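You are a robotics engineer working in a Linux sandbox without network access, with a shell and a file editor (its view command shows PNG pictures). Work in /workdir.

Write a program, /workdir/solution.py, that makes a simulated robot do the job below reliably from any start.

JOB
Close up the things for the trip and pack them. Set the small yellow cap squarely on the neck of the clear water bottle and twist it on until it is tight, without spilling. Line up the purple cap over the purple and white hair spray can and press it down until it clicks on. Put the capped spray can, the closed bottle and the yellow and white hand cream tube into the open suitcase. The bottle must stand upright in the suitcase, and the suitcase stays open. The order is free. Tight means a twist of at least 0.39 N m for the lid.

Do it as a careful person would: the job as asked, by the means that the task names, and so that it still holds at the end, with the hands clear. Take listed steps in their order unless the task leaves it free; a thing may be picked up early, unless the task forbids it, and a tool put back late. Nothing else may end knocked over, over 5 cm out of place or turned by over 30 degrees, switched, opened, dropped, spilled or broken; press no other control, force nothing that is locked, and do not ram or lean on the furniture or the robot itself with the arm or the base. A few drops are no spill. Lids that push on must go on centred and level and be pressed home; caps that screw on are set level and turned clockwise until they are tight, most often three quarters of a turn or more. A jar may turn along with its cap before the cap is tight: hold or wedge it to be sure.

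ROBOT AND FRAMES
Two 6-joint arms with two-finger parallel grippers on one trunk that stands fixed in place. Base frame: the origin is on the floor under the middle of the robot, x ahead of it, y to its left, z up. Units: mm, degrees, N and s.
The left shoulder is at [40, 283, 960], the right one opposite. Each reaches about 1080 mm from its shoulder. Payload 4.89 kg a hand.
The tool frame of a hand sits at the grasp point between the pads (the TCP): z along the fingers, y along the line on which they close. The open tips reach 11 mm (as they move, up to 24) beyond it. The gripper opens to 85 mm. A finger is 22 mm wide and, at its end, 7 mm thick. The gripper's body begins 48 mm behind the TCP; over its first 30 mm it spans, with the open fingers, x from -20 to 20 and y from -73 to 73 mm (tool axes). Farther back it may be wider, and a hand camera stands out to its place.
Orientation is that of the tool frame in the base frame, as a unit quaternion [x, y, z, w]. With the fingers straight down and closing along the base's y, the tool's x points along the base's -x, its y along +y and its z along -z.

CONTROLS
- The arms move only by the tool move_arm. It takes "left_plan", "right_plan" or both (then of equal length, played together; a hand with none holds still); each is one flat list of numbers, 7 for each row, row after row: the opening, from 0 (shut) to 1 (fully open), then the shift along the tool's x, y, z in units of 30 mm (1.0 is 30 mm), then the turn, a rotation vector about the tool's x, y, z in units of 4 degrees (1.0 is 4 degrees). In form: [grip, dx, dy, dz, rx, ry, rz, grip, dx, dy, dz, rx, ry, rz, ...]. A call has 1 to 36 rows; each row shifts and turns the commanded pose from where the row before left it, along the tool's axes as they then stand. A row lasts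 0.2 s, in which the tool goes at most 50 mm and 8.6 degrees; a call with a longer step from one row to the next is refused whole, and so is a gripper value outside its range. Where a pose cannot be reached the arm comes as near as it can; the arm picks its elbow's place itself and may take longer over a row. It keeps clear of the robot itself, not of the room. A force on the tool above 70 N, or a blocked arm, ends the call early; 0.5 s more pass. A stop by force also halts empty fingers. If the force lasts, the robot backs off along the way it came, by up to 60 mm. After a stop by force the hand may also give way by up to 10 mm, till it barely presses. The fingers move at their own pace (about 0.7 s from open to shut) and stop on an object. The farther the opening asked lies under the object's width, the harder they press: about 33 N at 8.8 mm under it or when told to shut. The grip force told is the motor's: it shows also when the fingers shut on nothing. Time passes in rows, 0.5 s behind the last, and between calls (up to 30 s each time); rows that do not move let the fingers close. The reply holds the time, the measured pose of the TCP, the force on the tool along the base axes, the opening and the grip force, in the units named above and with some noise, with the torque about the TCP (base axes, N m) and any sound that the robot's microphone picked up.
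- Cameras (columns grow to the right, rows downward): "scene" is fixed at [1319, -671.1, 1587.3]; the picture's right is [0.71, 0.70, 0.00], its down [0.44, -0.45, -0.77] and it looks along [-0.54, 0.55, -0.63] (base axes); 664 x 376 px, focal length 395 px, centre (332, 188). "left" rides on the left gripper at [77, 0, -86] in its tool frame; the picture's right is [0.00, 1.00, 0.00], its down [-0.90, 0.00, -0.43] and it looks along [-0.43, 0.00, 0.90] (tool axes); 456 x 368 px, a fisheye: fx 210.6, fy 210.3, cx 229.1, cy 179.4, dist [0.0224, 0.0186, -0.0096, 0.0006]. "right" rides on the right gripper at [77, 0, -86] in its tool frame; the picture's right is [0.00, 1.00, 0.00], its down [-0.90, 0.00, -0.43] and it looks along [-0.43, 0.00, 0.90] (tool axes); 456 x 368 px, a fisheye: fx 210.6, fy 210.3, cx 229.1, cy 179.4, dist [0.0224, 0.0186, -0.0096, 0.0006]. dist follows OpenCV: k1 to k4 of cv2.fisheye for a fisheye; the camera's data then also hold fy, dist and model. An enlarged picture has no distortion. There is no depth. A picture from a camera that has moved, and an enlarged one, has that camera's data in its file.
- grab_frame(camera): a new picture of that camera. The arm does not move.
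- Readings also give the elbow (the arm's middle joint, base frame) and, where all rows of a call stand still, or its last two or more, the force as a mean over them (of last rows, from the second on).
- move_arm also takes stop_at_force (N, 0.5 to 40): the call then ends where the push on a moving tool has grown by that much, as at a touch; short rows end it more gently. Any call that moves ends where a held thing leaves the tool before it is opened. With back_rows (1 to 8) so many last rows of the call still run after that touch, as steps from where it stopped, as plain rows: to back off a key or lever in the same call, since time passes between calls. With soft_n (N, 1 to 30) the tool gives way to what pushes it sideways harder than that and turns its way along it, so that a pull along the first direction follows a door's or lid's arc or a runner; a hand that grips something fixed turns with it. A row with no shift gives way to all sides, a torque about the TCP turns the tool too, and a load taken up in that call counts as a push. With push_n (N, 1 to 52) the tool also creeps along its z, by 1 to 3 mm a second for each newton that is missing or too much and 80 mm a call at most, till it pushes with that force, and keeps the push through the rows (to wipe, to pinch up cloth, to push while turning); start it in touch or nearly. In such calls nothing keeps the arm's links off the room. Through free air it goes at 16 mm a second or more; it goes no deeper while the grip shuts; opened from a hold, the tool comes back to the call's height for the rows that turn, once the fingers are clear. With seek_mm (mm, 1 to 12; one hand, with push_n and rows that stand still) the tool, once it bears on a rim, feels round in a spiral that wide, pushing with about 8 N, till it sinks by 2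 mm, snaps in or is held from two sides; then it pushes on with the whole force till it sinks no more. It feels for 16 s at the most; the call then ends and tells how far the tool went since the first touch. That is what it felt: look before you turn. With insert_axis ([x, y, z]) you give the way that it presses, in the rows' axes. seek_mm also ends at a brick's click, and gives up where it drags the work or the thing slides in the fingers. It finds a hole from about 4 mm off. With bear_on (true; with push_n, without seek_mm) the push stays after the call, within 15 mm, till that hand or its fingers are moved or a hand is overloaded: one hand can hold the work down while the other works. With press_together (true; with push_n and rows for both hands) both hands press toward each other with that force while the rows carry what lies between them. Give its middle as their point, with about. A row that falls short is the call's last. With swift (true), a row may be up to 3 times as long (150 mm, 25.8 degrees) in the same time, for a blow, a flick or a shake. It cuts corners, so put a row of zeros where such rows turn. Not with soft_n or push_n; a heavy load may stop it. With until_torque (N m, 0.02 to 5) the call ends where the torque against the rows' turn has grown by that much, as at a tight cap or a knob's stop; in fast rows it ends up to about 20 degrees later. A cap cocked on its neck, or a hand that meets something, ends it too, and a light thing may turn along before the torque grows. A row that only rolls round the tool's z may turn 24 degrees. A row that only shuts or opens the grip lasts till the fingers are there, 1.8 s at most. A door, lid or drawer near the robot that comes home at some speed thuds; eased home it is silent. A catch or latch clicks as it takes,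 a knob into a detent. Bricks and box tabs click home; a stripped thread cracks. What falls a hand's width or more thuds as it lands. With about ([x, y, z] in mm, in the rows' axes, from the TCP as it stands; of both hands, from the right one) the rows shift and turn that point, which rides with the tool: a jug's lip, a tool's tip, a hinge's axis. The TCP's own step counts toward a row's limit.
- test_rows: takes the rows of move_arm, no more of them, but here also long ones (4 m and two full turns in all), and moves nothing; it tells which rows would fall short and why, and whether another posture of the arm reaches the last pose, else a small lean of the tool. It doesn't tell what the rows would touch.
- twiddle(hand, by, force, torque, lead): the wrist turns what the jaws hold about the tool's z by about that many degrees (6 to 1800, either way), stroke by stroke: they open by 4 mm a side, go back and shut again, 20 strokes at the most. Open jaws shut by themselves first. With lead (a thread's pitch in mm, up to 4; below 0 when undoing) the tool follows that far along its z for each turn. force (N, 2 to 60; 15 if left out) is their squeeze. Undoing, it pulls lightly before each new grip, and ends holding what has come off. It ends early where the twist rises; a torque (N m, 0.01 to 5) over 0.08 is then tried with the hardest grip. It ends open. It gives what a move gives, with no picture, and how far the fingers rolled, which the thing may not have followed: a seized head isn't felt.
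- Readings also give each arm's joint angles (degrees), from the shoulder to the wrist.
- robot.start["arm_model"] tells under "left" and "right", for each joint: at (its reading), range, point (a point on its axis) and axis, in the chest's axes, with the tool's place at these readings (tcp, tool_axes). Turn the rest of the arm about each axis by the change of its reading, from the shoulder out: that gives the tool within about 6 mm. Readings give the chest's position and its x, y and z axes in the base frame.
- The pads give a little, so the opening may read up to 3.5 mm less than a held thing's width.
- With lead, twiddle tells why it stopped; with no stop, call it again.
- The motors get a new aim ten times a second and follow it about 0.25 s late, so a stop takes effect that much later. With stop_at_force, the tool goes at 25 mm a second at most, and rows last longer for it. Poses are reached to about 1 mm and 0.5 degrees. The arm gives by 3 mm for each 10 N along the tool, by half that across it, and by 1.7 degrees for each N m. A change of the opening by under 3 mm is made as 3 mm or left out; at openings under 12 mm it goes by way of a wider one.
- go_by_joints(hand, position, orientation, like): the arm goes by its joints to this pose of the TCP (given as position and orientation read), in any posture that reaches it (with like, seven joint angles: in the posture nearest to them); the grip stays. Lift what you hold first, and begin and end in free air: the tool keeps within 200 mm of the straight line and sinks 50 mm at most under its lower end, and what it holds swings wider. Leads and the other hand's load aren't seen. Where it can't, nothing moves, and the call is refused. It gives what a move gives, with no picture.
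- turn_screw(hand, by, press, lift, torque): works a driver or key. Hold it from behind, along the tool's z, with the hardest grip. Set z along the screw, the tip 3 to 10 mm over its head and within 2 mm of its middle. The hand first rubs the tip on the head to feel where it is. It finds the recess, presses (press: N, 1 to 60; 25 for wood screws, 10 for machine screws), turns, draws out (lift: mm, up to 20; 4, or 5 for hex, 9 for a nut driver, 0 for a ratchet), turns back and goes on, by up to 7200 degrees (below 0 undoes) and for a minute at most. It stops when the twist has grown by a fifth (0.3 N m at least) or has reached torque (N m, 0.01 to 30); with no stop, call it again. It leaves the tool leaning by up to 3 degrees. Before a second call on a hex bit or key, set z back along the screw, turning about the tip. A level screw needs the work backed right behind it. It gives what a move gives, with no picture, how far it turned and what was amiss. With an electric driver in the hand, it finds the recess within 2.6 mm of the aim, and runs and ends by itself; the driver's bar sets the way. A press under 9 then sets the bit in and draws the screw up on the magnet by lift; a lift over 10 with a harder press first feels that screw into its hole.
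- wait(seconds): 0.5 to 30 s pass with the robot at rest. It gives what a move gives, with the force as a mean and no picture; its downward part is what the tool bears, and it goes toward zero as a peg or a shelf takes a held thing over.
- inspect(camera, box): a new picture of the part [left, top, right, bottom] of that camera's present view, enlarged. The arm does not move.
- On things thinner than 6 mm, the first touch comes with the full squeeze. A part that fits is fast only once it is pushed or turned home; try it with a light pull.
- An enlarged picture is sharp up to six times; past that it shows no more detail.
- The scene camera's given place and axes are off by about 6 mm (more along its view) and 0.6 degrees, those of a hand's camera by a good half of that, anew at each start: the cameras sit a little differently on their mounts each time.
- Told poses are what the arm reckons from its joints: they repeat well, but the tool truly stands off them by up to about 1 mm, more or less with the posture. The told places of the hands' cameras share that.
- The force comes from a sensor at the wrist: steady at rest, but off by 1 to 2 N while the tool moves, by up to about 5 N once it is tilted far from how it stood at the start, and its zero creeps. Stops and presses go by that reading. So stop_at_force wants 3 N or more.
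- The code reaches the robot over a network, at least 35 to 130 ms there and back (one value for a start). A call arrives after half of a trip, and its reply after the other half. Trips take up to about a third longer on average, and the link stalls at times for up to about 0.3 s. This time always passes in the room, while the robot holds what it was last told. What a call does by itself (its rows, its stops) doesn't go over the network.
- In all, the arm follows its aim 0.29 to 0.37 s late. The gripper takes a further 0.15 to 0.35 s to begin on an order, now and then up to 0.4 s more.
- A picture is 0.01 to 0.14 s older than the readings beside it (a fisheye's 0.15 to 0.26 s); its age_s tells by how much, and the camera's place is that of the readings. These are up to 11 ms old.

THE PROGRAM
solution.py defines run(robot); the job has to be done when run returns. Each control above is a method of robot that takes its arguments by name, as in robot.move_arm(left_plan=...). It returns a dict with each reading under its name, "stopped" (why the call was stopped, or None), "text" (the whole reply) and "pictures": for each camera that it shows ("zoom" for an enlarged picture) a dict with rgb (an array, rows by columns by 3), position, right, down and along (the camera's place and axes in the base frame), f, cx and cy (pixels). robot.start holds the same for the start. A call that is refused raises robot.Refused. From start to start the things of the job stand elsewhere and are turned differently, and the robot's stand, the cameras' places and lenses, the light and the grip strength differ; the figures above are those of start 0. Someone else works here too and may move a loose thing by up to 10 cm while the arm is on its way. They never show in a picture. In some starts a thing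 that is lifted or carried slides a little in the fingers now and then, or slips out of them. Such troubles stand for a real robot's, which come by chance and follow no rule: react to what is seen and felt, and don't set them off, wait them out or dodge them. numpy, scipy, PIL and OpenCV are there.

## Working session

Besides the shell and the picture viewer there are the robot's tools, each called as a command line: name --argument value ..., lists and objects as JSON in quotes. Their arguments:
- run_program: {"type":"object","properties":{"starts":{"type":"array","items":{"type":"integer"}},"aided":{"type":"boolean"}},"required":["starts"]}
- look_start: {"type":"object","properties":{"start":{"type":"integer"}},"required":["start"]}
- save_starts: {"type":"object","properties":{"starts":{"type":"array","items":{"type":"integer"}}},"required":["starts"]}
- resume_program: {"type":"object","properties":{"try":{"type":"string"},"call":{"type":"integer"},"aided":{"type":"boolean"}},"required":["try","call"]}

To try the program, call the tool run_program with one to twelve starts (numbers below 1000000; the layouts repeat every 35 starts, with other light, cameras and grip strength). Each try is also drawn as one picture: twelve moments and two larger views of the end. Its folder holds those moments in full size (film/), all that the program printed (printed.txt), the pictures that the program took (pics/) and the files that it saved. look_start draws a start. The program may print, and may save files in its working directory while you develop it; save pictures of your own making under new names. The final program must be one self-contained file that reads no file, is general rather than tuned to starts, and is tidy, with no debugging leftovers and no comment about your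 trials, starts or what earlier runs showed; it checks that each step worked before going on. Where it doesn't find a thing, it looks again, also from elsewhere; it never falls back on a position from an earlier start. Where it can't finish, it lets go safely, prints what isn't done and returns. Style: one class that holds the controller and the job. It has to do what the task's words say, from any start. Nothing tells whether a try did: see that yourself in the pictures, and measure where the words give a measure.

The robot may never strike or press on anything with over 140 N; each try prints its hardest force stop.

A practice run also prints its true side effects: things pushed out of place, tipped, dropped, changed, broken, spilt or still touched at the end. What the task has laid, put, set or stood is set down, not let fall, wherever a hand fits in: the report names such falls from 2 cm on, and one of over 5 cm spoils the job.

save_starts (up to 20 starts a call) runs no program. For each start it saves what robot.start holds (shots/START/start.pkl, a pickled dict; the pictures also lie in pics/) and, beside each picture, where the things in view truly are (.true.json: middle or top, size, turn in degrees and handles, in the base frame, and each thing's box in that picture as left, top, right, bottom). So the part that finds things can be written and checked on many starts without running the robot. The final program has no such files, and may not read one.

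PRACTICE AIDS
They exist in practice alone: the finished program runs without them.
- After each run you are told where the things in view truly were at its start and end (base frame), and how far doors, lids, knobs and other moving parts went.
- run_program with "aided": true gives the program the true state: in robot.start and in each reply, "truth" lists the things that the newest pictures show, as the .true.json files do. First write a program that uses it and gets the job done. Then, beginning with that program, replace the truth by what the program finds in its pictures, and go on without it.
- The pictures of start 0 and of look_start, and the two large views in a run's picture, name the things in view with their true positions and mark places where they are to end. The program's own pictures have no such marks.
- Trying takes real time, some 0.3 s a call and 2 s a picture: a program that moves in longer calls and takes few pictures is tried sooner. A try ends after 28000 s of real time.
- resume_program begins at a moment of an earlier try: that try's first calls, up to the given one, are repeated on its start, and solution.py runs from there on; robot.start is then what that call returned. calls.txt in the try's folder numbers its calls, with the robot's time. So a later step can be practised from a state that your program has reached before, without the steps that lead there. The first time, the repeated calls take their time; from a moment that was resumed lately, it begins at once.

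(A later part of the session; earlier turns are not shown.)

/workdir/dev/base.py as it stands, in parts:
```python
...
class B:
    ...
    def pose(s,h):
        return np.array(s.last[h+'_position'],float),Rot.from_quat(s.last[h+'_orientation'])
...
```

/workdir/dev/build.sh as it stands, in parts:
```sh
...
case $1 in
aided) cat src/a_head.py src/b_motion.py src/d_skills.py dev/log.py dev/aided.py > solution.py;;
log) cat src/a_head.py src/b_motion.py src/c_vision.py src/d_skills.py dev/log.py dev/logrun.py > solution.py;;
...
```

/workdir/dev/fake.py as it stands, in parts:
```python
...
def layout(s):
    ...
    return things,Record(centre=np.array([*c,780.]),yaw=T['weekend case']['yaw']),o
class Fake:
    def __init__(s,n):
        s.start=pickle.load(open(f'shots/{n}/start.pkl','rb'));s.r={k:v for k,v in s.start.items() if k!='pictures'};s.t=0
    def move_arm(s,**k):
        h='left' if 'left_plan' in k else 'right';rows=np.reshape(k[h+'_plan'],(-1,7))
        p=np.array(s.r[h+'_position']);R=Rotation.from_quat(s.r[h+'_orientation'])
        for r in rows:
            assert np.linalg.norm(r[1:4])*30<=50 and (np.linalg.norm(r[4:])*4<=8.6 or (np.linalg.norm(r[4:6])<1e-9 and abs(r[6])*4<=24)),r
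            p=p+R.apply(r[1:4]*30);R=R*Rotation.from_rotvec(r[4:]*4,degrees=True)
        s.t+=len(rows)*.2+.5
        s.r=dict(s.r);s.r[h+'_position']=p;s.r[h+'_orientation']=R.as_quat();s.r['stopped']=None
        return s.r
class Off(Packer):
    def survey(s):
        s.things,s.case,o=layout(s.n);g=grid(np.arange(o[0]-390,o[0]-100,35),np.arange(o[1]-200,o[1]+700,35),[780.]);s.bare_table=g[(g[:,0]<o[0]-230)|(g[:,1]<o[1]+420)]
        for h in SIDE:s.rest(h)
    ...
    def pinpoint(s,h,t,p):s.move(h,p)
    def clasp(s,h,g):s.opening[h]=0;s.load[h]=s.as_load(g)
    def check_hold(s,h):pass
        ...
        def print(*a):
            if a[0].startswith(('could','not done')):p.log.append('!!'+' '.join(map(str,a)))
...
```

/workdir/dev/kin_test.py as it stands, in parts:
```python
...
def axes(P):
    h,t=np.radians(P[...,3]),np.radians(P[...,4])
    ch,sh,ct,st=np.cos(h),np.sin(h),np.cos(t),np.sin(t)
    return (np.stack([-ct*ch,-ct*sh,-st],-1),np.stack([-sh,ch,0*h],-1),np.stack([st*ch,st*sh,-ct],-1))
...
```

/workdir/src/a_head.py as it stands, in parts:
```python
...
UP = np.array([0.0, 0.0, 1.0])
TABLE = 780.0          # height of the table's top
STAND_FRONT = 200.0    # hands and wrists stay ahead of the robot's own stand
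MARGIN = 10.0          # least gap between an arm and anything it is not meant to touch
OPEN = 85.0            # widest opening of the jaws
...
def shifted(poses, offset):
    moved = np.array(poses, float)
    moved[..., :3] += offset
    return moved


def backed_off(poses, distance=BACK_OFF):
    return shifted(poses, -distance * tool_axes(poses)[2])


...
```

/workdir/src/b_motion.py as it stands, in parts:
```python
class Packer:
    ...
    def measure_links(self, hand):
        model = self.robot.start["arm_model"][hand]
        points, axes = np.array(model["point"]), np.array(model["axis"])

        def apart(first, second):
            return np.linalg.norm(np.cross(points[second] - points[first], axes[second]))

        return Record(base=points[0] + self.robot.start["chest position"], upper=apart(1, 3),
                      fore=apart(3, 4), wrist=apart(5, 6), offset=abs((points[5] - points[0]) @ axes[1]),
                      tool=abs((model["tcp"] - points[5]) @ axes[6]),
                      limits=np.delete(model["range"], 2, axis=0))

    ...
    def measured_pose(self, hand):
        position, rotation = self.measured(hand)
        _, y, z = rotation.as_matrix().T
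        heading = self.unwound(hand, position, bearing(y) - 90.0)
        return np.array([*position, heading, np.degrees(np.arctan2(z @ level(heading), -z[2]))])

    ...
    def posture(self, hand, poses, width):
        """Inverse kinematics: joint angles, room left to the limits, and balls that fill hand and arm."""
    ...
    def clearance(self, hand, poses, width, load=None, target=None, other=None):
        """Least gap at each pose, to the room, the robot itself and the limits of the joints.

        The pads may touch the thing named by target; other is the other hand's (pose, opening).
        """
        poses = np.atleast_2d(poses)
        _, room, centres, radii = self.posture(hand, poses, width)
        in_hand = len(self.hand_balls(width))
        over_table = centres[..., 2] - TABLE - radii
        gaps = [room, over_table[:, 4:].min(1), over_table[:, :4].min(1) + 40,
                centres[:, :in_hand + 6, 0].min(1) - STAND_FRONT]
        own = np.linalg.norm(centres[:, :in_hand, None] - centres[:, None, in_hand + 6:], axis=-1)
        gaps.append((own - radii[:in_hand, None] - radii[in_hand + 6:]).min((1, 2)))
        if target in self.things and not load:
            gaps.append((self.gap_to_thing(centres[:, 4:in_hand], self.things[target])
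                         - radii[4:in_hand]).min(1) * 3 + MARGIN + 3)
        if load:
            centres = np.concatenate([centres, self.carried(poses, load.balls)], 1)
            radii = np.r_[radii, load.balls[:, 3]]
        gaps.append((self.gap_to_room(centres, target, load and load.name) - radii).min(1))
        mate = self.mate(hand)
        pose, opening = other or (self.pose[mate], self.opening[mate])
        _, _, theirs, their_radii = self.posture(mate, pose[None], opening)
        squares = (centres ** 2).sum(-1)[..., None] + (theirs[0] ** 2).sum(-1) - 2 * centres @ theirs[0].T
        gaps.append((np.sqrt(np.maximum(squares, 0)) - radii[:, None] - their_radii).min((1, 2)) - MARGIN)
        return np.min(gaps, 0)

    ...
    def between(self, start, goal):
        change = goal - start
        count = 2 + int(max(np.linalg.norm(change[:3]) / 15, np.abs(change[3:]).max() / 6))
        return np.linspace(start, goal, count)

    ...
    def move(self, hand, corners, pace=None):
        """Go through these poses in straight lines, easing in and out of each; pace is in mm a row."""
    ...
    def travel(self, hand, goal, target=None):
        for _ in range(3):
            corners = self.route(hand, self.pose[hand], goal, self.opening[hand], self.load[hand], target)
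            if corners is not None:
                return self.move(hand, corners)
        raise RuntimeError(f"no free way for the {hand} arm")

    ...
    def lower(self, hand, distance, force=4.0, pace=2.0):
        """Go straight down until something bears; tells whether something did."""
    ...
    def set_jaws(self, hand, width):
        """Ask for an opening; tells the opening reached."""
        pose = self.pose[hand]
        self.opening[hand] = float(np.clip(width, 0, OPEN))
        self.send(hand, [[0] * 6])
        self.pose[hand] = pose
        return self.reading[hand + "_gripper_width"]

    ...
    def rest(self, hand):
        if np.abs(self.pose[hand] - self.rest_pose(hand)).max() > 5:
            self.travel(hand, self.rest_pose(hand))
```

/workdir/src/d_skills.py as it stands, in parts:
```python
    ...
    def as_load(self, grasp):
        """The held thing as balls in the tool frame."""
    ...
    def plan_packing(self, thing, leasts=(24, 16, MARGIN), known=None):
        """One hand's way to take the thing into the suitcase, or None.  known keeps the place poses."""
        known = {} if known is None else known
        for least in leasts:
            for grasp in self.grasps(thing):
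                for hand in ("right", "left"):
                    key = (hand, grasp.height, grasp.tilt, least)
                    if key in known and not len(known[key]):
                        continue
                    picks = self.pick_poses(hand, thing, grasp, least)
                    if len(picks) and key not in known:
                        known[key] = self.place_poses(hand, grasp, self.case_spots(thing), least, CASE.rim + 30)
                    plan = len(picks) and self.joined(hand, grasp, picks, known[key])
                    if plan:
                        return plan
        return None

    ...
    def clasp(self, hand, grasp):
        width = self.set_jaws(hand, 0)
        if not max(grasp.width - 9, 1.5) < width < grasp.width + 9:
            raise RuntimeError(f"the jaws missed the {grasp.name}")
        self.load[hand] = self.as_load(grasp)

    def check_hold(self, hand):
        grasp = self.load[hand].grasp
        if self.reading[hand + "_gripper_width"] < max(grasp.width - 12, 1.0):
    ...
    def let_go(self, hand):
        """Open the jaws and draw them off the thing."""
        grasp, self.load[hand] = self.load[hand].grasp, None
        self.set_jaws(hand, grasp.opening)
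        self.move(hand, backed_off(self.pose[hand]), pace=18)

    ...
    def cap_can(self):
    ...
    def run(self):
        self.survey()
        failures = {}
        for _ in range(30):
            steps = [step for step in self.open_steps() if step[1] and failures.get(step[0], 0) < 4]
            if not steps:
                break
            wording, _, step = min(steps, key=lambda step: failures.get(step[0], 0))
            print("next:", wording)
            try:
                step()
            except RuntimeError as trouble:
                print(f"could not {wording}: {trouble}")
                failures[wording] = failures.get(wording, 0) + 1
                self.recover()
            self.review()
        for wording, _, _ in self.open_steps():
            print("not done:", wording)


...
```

View /workdir/start0/pics/000_scene.png

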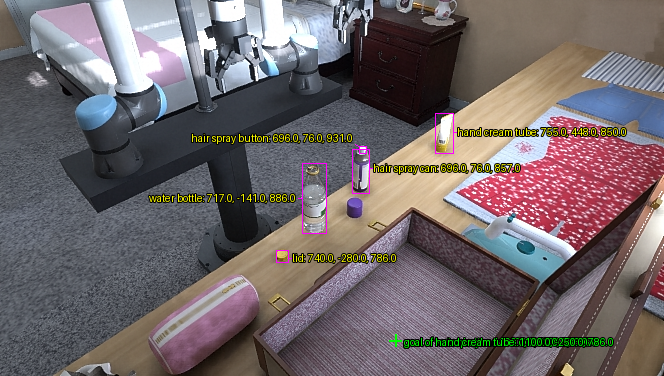

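```bash
cd /workdir; cat > /tmp/chk.py <<'EOF'
import sys;sys.path.insert(0,'dev')
from fake import *
p=Off(Fake(0))
D=pickle.load(open('runs/010_start0/probe.pkl','rb'))
rows=[]
for h,s,g,t in D:
    poses=p.between(s,g);J=p.posture(h,poses,85)[0]
    bad='body' in t or 'short' in t and 'No row' not in t and 'no row' not in t
    rows.append((J[:,4].max(),J[:,4].min(),'body' in t,t[:90]))
rows.sort(key=lambda r:-r[0])
for r in rows[:25]:print(r)
rows.sort(key=lambda r:r[1])
for r in rows[:5]:print(r)
print(p.links['left'])
EOF
python3 /tmp/chk.py
```

```text
(np.float64(161.3073140287188), np.float64(68.21431087361582), True, "right hand would fall short: row 7, 8 (row 7: the arm would meet the robot's body; short b")
(np.float64(155.96293159112713), np.float64(68.22757649901709), True, "left hand would fall short: row 7, 8 (row 7: the arm would meet the robot's body; short by")
(np.float64(153.0251542101282), np.float64(68.22757649901709), True, "left hand would fall short: row 6, 7, 8 (row 6: the arm would meet the robot's body; short")
(np.float64(152.75721293324298), np.float64(68.22757649901709), True, "left hand would fall short: row 6, 7, 8 (row 6: the arm would meet the robot's body; short")
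(np.float64(152.5194097940156), np.float64(68.22757649901709), False, 'every row is in reach')
(np.float64(151.39882978061848), np.float64(68.21431087361582), True, "right hand would fall short: row 8 (row 8: the arm would meet the robot's body; short by 3")
(np.float64(151.29479942287432), np.float64(68.21431087361582), False, 'every row is in reach')
(np.float64(150.6592411589455), np.float64(68.22757649901709), False, 'every row is in reach')
(np.float64(150.29117175672062), np.float64(68.21431087361582), False, 'every row is in reach')
(np.float64(149.84504217584794), np.float64(68.21431087361582), False, 'every row is in reach')
(np.float64(149.23930107400096), np.float64(68.22757649901709), False, 'every row is in reach')
(np.float64(149.01308020279407), np.float64(68.22757649901709), False, 'every row is in reach')
(np.float64(148.94074821858896), np.float64(68.22757649901709), True, "left hand would fall short: row 8 (row 8: the arm would meet the robot's body; short by 7.")
(np.float64(148.78090517638677), np.float64(68.22757649901709), True, "left hand would fall short: row 8 (row 8: the arm would meet the robot's body; short by 42")
(np.float64(148.7301244681481), np.float64(68.22757649901709), False, 'every row is in reach')
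(np.float64(148.656087162795), np.float64(68.21431087361582), True, "right hand would fall short: row 8 (row 8: the arm would meet the robot's body; short by 1")
(np.float64(148.6463844490827), np.float64(68.21431087361582), False, 'every row is in reach')
(np.float64(148.43303202589226), np.float64(68.22757649901709), False, 'every row is in reach')
(np.float64(147.7959149438388), np.float64(68.22757649901709), False, 'every row is in reach')
(np.float64(147.16046525369515), np.float64(68.22757649901709), False, 'every row is in reach')
(np.float64(146.1201761019344), np.float64(68.21431087361582), False, 'every row is in reach')
(np.float64(145.95513729440964), np.float64(68.22757649901709), False, 'every row is in reach')
(np.float64(145.80282548685213), np.float64(68.22757649901709), False, 'every row is in reach')
(np.float64(145.5641113751605), np.float64(68.22757649901709), False, 'every row is in reach')
(np.float64(145.48933170460052), np.float64(68.22757649901709), False, 'every row is in reach')
(np.float64(68.21431087361582), np.float64(19.71200779385463), False, 'every row is in reach')
(np.float64(68.22757649901709), np.float64(20.27746345309192), False, 'every row is in reach')
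(np.float64(68.22757649901709), np.float64(20.494021861650765), False, 'every row is in reach')
(np.float64(68.22757649901709), np.float64(21.537905994836454), False, 'every row is in reach')
(np.float64(68.22757649901709), np.float64(21.70326239235777), False, 'every row is in reach')
namespace(base=array([ 59.6, 420.1, 960.1]), upper=np.float64(424.9659244865432), fore=np.float64(391.99580535745326), wrist=np.float64(100.00625126771673), offset=np.float64(133.98336), tool=np.float64(242.06443), limits=array([[-170.,  170.],
       [ -95.,  112.],
       [   2.,  164.],
       [ -66.,  273.],
       [-170.,  170.],
       [-175.,  175.]]))
```

```bash
cd /workdir; python3 - <<'EOF'
import re
s=open('src/b_motion.py').read()
s=s.replace('''        return Record(base=points[0] + self.robot.start["chest position"], upper=apart(1, 3),''','''        limits = np.delete(model["range"], 2, axis=0)
        limits[4] = WRIST_SWING
        return Record(base=points[0] + self.robot.start["chest position"], upper=apart(1, 3),''')
s=s.replace('''                      tool=abs((model["tcp"] - points[5]) @ axes[6]),
                      limits=np.delete(model["range"], 2, axis=0))''','''                      tool=abs((model["tcp"] - points[5]) @ axes[6]), limits=limits)''')
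s=s.replace('''                centres[:, :in_hand + 6, 0].min(1) - STAND_FRONT]''','''                centres[:, :in_hand + 6, 0].min(1) - STAND_FRONT,
                (np.hypot(centres[..., 0], centres[..., 1]) - radii).min(1) - MAST_RADIUS]''')
open('src/b_motion.py','w').write(s)
s=open('src/a_head.py').read()
s=s.replace('''MARGIN = 10.0 ''','''MAST_RADIUS = 25.0     # the mast in the middle of that stand
WRIST_SWING = (8, 146)  # range of the wrist's middle joint that keeps the hand off its own arm
MARGIN = 10.0 ''')
open('src/a_head.py','w').write(s)
s=open('src/d_skills.py').read()
s=s.replace('''        self.load[hand] = self.as_load(grasp)

    def check_hold''','''        self.load[hand] = self.as_load(grasp)
        self.load[hand].origin = self.pose[hand]

    def check_hold''')
s=s.replace('''        for hand in ("right", "left"):
            self.pose[hand] = self.measured_pose(hand)
            self.load[hand] = None
            self.set_jaws(hand, OPEN)
            self.move(hand, backed_off(self.pose[hand], 50))
            self.rest(hand)
''','''        """Put back what the hands still hold, and bring them to rest."""
        for hand in ("right", "left"):
            for action in (self.put_back, self.draw_off, self.rest):
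                try:
                    action(hand)
                except (RuntimeError, self.robot.Refused) as trouble:
                    print(f"trouble in clearing the {hand} hand: {trouble}")

    def put_back(self, hand):
        load = self.load[hand]
        if load and load.name and self.reading[hand + "_gripper_width"] > max(load.grasp.width - 12, 1.0):
            try:
                self.move(hand, shifted(self.pose[hand], 25 * UP), pace=8)
                self.travel(hand, shifted(load.origin, 25 * UP))
            finally:
                self.lower(hand, self.pose[hand][2] - TABLE)

    def draw_off(self, hand):
        if self.load[hand]:
            self.let_go(hand)
        elif self.clearance(hand, self.pose[hand], OPEN)[0] < MARGIN:
            self.set_jaws(hand, max(self.opening[hand], 60))
            self.move(hand, backed_off(self.pose[hand], 50), pace=18)
''')
s=s.replace("except RuntimeError as trouble:\n                print(f\"could not","except (RuntimeError, self.robot.Refused) as trouble:\n                print(f\"could not")
open('src/d_skills.py','w').write(s)
s=open('dev/fake.py').read()
s=s.replace("class Fake:\n","class Fake:\n    class Refused(Exception):pass\n")
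s=s.replace("s.load[h]=s.as_load(g)","s.load[h]=s.as_load(g);s.load[h].origin=s.pose[h]")
s=s.replace("s.r['stopped']=None","s.r['stopped']=None;s.r['text']=''")
open('dev/fake.py','w').write(s)
EOF
(timeout 560 python3 dev/fake.py 0 1 2 3 5 6 7 8 9 10 11 12 13 14 15 16 17 > /tmp/f1.txt 2>&1 &
timeout 560 python3 dev/fake.py 18 19 20 21 22 23 24 25 26 27 28 29 30 31 32 33 34 > /tmp/f2.txt 2>&1; wait); cut -c1-330 /tmp/f1.txt /tmp/f2.txt
```

```text
0 cpu20 sim217 !!could not screw the lid on the bottle: found no way to move the bottle to a better place | can:r143/50 h24>-0@1011,-328 | tube:l116/50 h-97>-24@773,8 | tube:r116/40 h-24>-0@1013,-212 | !!could not screw the lid on the bottle: no free way for the right arm | !!could not screw the lid on the bottle: no free way fo
1 cpu18 sim141 lid:r12/25 h72>24@688,-313 | !!could not press the cap on the can: no free way for the left arm | bottle:r208/50 h12>-12@968,-397 | tube:l116/50 h-126>-24@963,-93 | !!could not press the cap on the can: no free way for the left arm | !!could not press the cap on the can: no free way for the left arm | !!could not 
2 cpu16 sim177 !!could not screw the lid on the bottle: found no way to move the bottle to a better place | can:r108/55 h24>72@993,-208 | tube:r116/50 h97>24@1070,-318 | lid:l12/25 h-24>-36@654,-256 | bottle:r208/50 h0>0@967,-349
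3 cpu11 sim186 can:l98/55 h-12>-12@842,112 | bottle:r208/50 h12>-12@1018,-397 | can:r143/50 h24>-0@1011,-250 | tube:l116/50 h15>-24@773,8 | tube:r116/40 h-24>0@1013,-135
5 cpu13 sim81 !!could not screw the lid on the bottle: found no way to move the bottle to a better place | !!could not press the cap on the can: found no way to move the cap to a better place | tube:r116/50 h24>0@1012,-277 | !!could not screw the lid on the bottle: found no way to move the bottle to a better place | !!could not 
6 cpu13 sim173 bottle:l92/62 h-12>-36@656,-167 | bottle:r208/50 h12>-12@968,-397 | can:r143/50 h36>0@961,-250 | tube:r116/50 h24>12@962,-136
7 cpu6 sim148 bottle:r208/50 h12>-0@966,-343 | can:r143/50 h36>-0@949,-195 | tube:r116/40 h7>12@944,-81
8 cpu28 sim197 !!could not screw the lid on the bottle: found no way to move the bottle to a better place | can:r143/50 h12>0@1011,-366 | tube:l116/50 h-98>-24@773,8 | tube:r116/40 h-24>36@988,-254 | lid:l12/25 h-36>-48@705,-340 | bottle:r208/50 h0>12@1018,-140
9 cpu7 sim136 lid:r12/25 h60>36@739,-314 | !!could not press the cap on the can: found no way to move the can to a better place | bottle:r208/50 h12>-12@1018,-397 | tube:r116/50 h21>0@1012,-288 | !!could not press the cap on the can: found no way to move the can to a better place | !!could not press the cap on the can: found no 
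10 cpu11 sim168 bottle:l92/62 h-36>-36@691,-167 | bottle:r208/50 h12>-12@968,-397 | can:r143/50 h24>0@961,-250 | tube:r116/40 h65>0@963,-135
11 cpu33 sim81 !!could not screw the lid on the bottle: found no way to move the bottle to a better place | !!could not press the cap on the can: found no way to move the can to a better place | tube:r116/50 h-1>36@1047,-331 | !!could not screw the lid on the bottle: found no way to move the bottle to a better place | !!could no
12 cpu29 sim141 !!could not screw the lid on the bottle: found no way to move the bottle to a better place | !!could not press the cap on the can: no free way for the left arm | tube:r116/50 h-4>12@1046,-317 | !!could not screw the lid on the bottle: found no way to move the bottle to a better place | can:r108/55 h36>72@970,-169
13 cpu16 sim139 lid:r12/25 h72>36@689,-314 | !!could not press the cap on the can: no free way for the left arm | bottle:r208/50 h12>-12@968,-397 | tube:r116/50 h-1>0@962,-288 | !!could not press the cap on the can: no free way for the left arm | !!could not press the cap on the can: no free way for the left arm | !!could not pr
14 cpu15 sim169 bottle:l92/62 h-24>-36@691,-117 | bottle:r208/50 h12>0@1043,-349 | can:r108/55 h24>72@993,-169 | tube:l116/50 h-37>-24@963,-43
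15 cpu18 sim191 bottle:l92/62 h-36>-36@641,-167 | !!could not press the cap on the can: no free way for the left arm | bottle:r208/50 h12>-12@918,-397 | tube:r116/50 h44>-12@1046,-287 | !!could not press the cap on the can: no free way for the left arm | !!could not press the cap on the can: no free way for the left arm | can:r1
16 cpu19 sim194 bottle:r92/62 h12>12@606,-171 | !!could not press the cap on the can: no free way for the left arm | bottle:r208/50 h12>-12@918,-397 | tube:r116/50 h-16>-12@1046,-287 | !!could not press the cap on the can: no free way for the left arm | !!could not press the cap on the can: no free way for the left arm | can:r10
17 cpu10 sim174 bottle:l92/62 h-24>-36@656,-167 | bottle:r208/50 h12>-12@1043,-410 | can:r108/55 h36>60@1006,-227 | tube:r116/50 h-5>-0@942,-332
18 cpu23 sim191 !!could not screw the lid on the bottle: found no way to move the bottle to a better place | !!could not press the cap on the can: no free way for the left arm | tube:r116/50 h29>36@1047,-258 | lid:l8/0 h-12>-36@610,-155 | bottle:r208/50 h0>0@947,-329 | !!could not press the cap on the can: no free way for the le
19 cpu7 sim124 !!could not press the cap on the can: found no way to move the can to a better place | bottle:r208/50 h-0>-12@968,-447 | tube:r116/50 h92>0@962,-338 | !!could not press the cap on the can: found no way to move the can to a better place | !!could not press the cap on the can: found no way to move the can to a bette
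20 cpu38 sim195 !!could not screw the lid on the bottle: found no way to move the bottle to a better place | !!could not press the cap on the can: no free way for the left arm | tube:r116/50 h47>24@1047,-418 | !!could not screw the lid on the bottle: found no way to move the bottle to a better place | can:r108/55 h24>84@945,-192
21 cpu20 sim196 bottle:l92/62 h-36>-36@641,-167 | !!could not press the cap on the can: no free way for the left arm | bottle:r208/50 h12>-12@918,-397 | tube:r116/50 h56>-12@1046,-287 | !!could not press the cap on the can: no free way for the left arm | !!could not press the cap on the can: no free way for the left arm | can:r1
22 cpu7 sim167 bottle:l92/62 h-36>-36@606,-132 | bottle:r208/50 h12>-12@918,-397 | can:r108/55 h24>72@970,-103 | tube:r116/50 h43>-12@1046,-287
23 cpu10 sim175 !!could not press the cap on the can: no free way for the left arm | bottle:r208/50 h12>0@1044,-349 | tube:l116/0 h-26>-24@715,-50 | tube:r116/50 h-10>-12@1046,-237 | can:r108/55 h36>72@970,-91
24 cpu10 sim165 can:l98/55 h-12>-12@827,77 | bottle:r208/50 h12>-12@968,-397 | can:r143/50 h24>-0@961,-250 | tube:l116/50 h-30>-24@963,-93
25 cpu16 sim187 !!could not screw the lid on the bottle: found no way to move the bottle to a better place | can:r143/50 h36>-0@1011,-316 | tube:r116/-50 h-134>-120@1016,-168 | !!could not pack the tube: no free way for the right arm | lid:l12/25 h-36>-36@704,-291 | bottle:r208/50 h-0>-0@1017,-200 | tube:r116/50 h32>12@1012,-86
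26 cpu20 sim183 !!could not screw the lid on the bottle: found no way to move the bottle to a better place | can:r108/55 h24>72@993,-258 | tube:l116/50 h-54>-24@963,-93 | lid:l12/25 h-36>0@688,215 | bottle:r208/50 h-12>-12@968,-397
27 cpu20 sim100 !!could not screw the lid on the bottle: found no way to move the bottle to a better place | !!could not press the cap on the can: no free way for the left arm | tube:l116/0 h-30>-12@780,75 | tube:r116/40 h-12>-0@1013,-365 | !!could not screw the lid on the bottle: found no way to move the bottle to a better plac
28 cpu9 sim168 bottle:l92/62 h-36>-36@656,-97 | bottle:r208/50 h12>-12@968,-397 | can:r143/50 h96>-0@961,-250 | tube:r116/40 h39>-0@963,-135
29 cpu20 sim189 !!could not screw the lid on the bottle: found no way to move the bottle to a better place | !!could not press the cap on the can: no free way for the left arm | tube:r116/40 h49>-0@963,-327 | !!could not screw the lid on the bottle: found no way to move the bottle to a better place | can:r143/50 h24>-0@1070,-405
30 cpu14 sim196 !!could not screw the lid on the bottle: found no way to move the bottle to a better place | cap:l30/30 h48>12@690,-16 | can:r108/55 h24>72@993,-208 | tube:r116/50 h-3>24@1070,-318 | lid:l12/25 h-12>-36@654,-256 | bottle:r208/50 h-0>0@967,-349
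31 cpu11 sim185 lid:r12/25 h72>24@688,-263 | can:l98/55 h-12>-12@827,92 | bottle:r208/50 h12>-0@1043,-349 | can:r108/55 h12>72@993,-169 | !!could not pack the tube: found no way to move the tube to a better place | !!could not pack the tube: found no way to move the tube to a better place | !!could not pack the tube: found no wa
32 cpu8 sim172 bottle:r92/62 h12>12@606,-121 | bottle:r208/50 h12>-0@1044,-349 | can:r108/55 h60>72@970,-169 | tube:r116/50 h87>72@944,-246
33 cpu8 sim128 !!could not screw the lid on the bottle: found no way to move the bottle to a better place | cap:l30/30 h24>12@690,-31 | can:r108/55 h24>72@993,-258 | tube:l116/50 h-27>-24@963,-93 | !!could not screw the lid on the bottle: found no way to move the bottle to a better place | !!could not screw the lid on the bottle
34 cpu7 sim128 !!could not screw the lid on the bottle: found no way to move the bottle to a better place | can:l98/55 h-12>-12@842,127 | can:r143/50 h24>-0@1011,-278 | tube:r116/50 h24>0@1012,-162 | !!could not screw the lid on the bottle: found no way to move the bottle to a better place | !!could not screw the lid on the bott
```

```bash
cd /workdir; cat > /tmp/chk.py <<'EOF'
import sys;sys.path.insert(0,'dev')
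from fake import *
np.set_printoptions(precision=0,suppress=True,linewidth=200)
class D(Off):
    def travel(s,h,g,target=None):
        try: super().travel(h,g,target)
        except RuntimeError:
            print('FAIL',h,s.pose[h],g,s.load[h] and s.load[h].name)
            P=s.between(s.pose[h],g);print(s.clearance(h,P,s.opening[h],s.load[h]));print(s.posture(h,P,85)[0][::3]);raise SystemExit
for n in (1,13,23):
  p=D(Fake(n));p.n=n;p.log=[];p.survey();print({k:v.foot for k,v in p.things.items()})
  try:p.cap_can()
  except SystemExit:pass
EOF
python3 /tmp/chk.py; python3 - <<'EOF'
import sys;sys.path.insert(0,'/workdir/dev')
import os;os.chdir('/workdir')
from fake import *
for n in range(35):
    T,c,o=layout(n);print(n,'case',c.centre[:2],c.yaw,' '.join(f"{k} {T[k].foot[0]:.0f},{T[k].foot[1]:.0f}" for k in('bottle','lid','can','cap','tube')),T['tube'].yaw)
EOF
```

```text
{'bottle': array([ 671., -195.,  780.]), 'can': array([692., 244., 780.]), 'tube': array([757., 340., 780.]), 'lid': array([ 690., -280.,  780.]), 'cap': array([710., -20., 780.]), 'wash bag': array([ 750., -642.,  828.]), 'iron': array([925.,  80., 825.])}
FAIL left [ 470.  400. 1200.  -22.   28.] [ 710.  -20.  903. -192.    0.] None
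[  5.  20.  35.  51.  68.  85. 102. 111. 111. 111. 111. 111. 112. 112. 112. 112. 112. 113. 113. 113. 111. 111. 113. 114. 113. 106. 100.  93.  87.  80.  73.  66.  59.  52.  45.  37.  30.  22.  15.]
[[ -30.  -29.  112.  100.   68.  -49.]
 [ -24.  -24.  111.  100.   68.  -57.]
 [ -18.  -18.  109.  101.   68.  -65.]
 [ -13.  -11.  106.  100.   69.  -74.]
 [  -7.   -5.  103.  100.   71.  -83.]
 [  -2.    2.   98.  100.   73.  -91.]
 [   3.    8.   94.  100.   75. -100.]
 [   7.   14.   89.  100.   78. -109.]
 [  11.   20.   84.  100.   81. -119.]
 [  15.   26.   80.  100.   84. -128.]
 [  18.   31.   75.  102.   86. -138.]
 [  21.   36.   70.  104.   88. -149.]
 [  23.   41.   66.  106.   89. -160.]]
{'bottle': array([ 660., -198.,  780.]), 'can': array([818., 207., 780.]), 'tube': array([820.,  55., 780.]), 'lid': array([ 690., -280.,  780.]), 'cap': array([710., -20., 780.]), 'wash bag': array([ 750., -642.,  828.]), 'iron': array([925.,  80., 825.])}
FAIL left [ 470.  400. 1200.  -22.   28.] [ 710.  -20.  903. -192.    0.] None
[  5.  20.  35.  51.  68.  85. 102. 111. 111. 111. 111. 111. 112. 112. 112. 112. 112. 113. 113. 113. 113. 114. 114. 114. 113. 106. 100.  93.  87.  80.  73.  66.  59.  52.  45.  37.  30.  22.  15.]
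[[ -30.  -29.  112.  100.   68.  -49.]
 [ -24.  -24.  111.  100.   68.  -57.]
 [ -18.  -18.  109.  100.   68.  -65.]
 [ -13.  -11.  106.  100.   69.  -74.]
 [  -7.   -5.  103.  100.   71.  -83.]
 [  -2.    2.   98.  100.   73.  -91.]
 [   3.    8.   94.  100.   75. -100.]
 [   7.   14.   89.   99.   78. -109.]
 [  11.   20.   84.  100.   81. -119.]
 [  15.   26.   80.  100.   84. -128.]
 [  18.   31.   75.  102.   86. -138.]
 [  21.   36.   70.  104.   88. -149.]
 [  23.   41.   66.  106.   89. -160.]]
{'bottle': array([ 583., -137.,  780.]), 'can': array([697., 226., 780.]), 'tube': array([798., 200., 780.]), 'lid': array([ 640., -230.,  780.]), 'cap': array([660.,  30., 780.]), 'wash bag': array([ 700., -592.,  828.]), 'iron': array([875., 130., 825.])}
cap rests at 123.0
0 case [1100. -250.] 0.0 bottle 717,-141 lid 740,-280 can 696,76 cap 760,-20 tube 755,448 -97.0
1 case [1050. -250.] 0.0 bottle 671,-195 lid 690,-280 can 692,244 cap 710,-20 tube 757,340 -140.0
2 case [1050. -200.] 0.0 bottle 772,-223 lid 690,-230 can 637,-26 cap 710,30 tube 665,378 -69.0
3 case [1100. -250.] 0.0 bottle 701,-104 lid 740,-280 can 908,111 cap 760,-20 tube 744,479 -165.0
4 case [ 995. -280.] 179.0 bottle 631,-147 lid 690,-280 can 822,227 cap 710,-20 tube 638,80 -62.0
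5 case [1100. -200.] 0.0 bottle 732,-49 lid 740,-230 can 712,114 cap 760,30 tube 681,323 -156.0
6 case [1050. -250.] 0.0 bottle 777,-208 lid 690,-280 can 686,102 cap 710,-20 tube 630,421 -170.0
7 case [1038. -189.] 4.0 bottle 650,-138 lid 690,-230 can 838,205 cap 710,30 tube 666,296 7.0
8 case [1100. -250.] 0.0 bottle 809,-286 lid 740,-280 can 683,-80 cap 760,-20 tube 781,441 -98.0
9 case [1100. -250.] 0.0 bottle 748,-209 lid 740,-280 can 949,142 cap 760,-20 tube 782,184 -159.0
10 case [1050. -250.] 0.0 bottle 700,-160 lid 690,-280 can 793,238 cap 710,-20 tube 855,144 79.0
11 case [1000. -250.] 0.0 bottle 717,-368 lid 640,-280 can 854,124 cap 660,-20 tube 771,235 -1.0
12 case [1000. -200.] 0.0 bottle 719,-260 lid 640,-230 can 763,331 cap 660,30 tube 693,249 -4.0
13 case [1050. -250.] 0.0 bottle 660,-198 lid 690,-280 can 818,207 cap 710,-20 tube 820,55 -1.0
14 case [1050. -200.] 0.0 bottle 773,-136 lid 690,-230 can 842,148 cap 710,30 tube 734,447 -37.0
15 case [1000. -250.] 0.0 bottle 651,-158 lid 640,-280 can 821,131 cap 660,-20 tube 706,282 44.0
16 case [1000. -250.] 0.0 bottle 706,-143 lid 640,-280 can 591,79 cap 660,-20 tube 654,325 -30.0
17 case [1035. -261.] -4.0 bottle 635,-54 lid 690,-280 can 652,154 cap 710,-20 tube 640,299 -19.0
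18 case [1024. -178.] 2.0 bottle 703,-317 lid 640,-230 can 758,353 cap 660,30 tube 815,158 29.0
19 case [1050. -300.] 0.0 bottle 688,-235 lid 690,-330 can 907,101 cap 710,-70 tube 644,17 -88.0
20 case [1000. -300.] 0.0 bottle 728,-391 lid 640,-330 can 766,-1 cap 660,-70 tube 709,295 47.0
21 case [1000. -250.] 0.0 bottle 646,-200 lid 640,-280 can 709,277 cap 660,-20 tube 655,414 -110.0
22 case [1000. -250.] 0.0 bottle 624,-173 lid 640,-280 can 786,77 cap 660,-20 tube 640,183 -137.0
23 case [1000. -200.] 0.0 bottle 583,-137 lid 640,-230 can 697,226 cap 660,30 tube 798,200 154.0
24 case [1050. -250.] 0.0 bottle 696,-170 lid 690,-280 can 858,64 cap 710,-20 tube 775,333 -30.0
25 case [1100. -200.] 0.0 bottle 812,-243 lid 740,-230 can 712,316 cap 760,30 tube 907,204 32.0
26 case [1050. -250.] 0.0 bottle 731,-362 lid 690,-280 can 711,61 cap 710,-20 tube 750,364 126.0
27 case [1100. -250.] 0.0 bottle 811,-283 lid 740,-280 can 673,199 cap 760,-20 tube 761,204 -30.0
28 case [1050. -250.] 0.0 bottle 685,-98 lid 690,-280 can 731,276 cap 710,-20 tube 646,182 39.0
29 case [1050. -250.] 0.0 bottle 767,-189 lid 690,-280 can 623,-80 cap 710,-20 tube 762,178 -131.0
30 case [1050. -200.] 0.0 bottle 765,-213 lid 690,-230 can 790,-15 cap 710,30 tube 663,108 -3.0
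31 case [1050. -200.] 0.0 bottle 670,-141 lid 690,-230 can 878,99 cap 710,30 tube 908,188 116.0
32 case [1000. -200.] 0.0 bottle 719,-73 lid 640,-230 can 774,170 cap 660,30 tube 572,85 87.0
33 case [1050. -250.] 0.0 bottle 786,-82 lid 690,-280 can 717,71 cap 710,-20 tube 765,357 153.0
34 case [1100. -200.] 0.0 bottle 834,-31 lid 740,-230 can 919,133 cap 760,30 tube 786,298 -156.0
```

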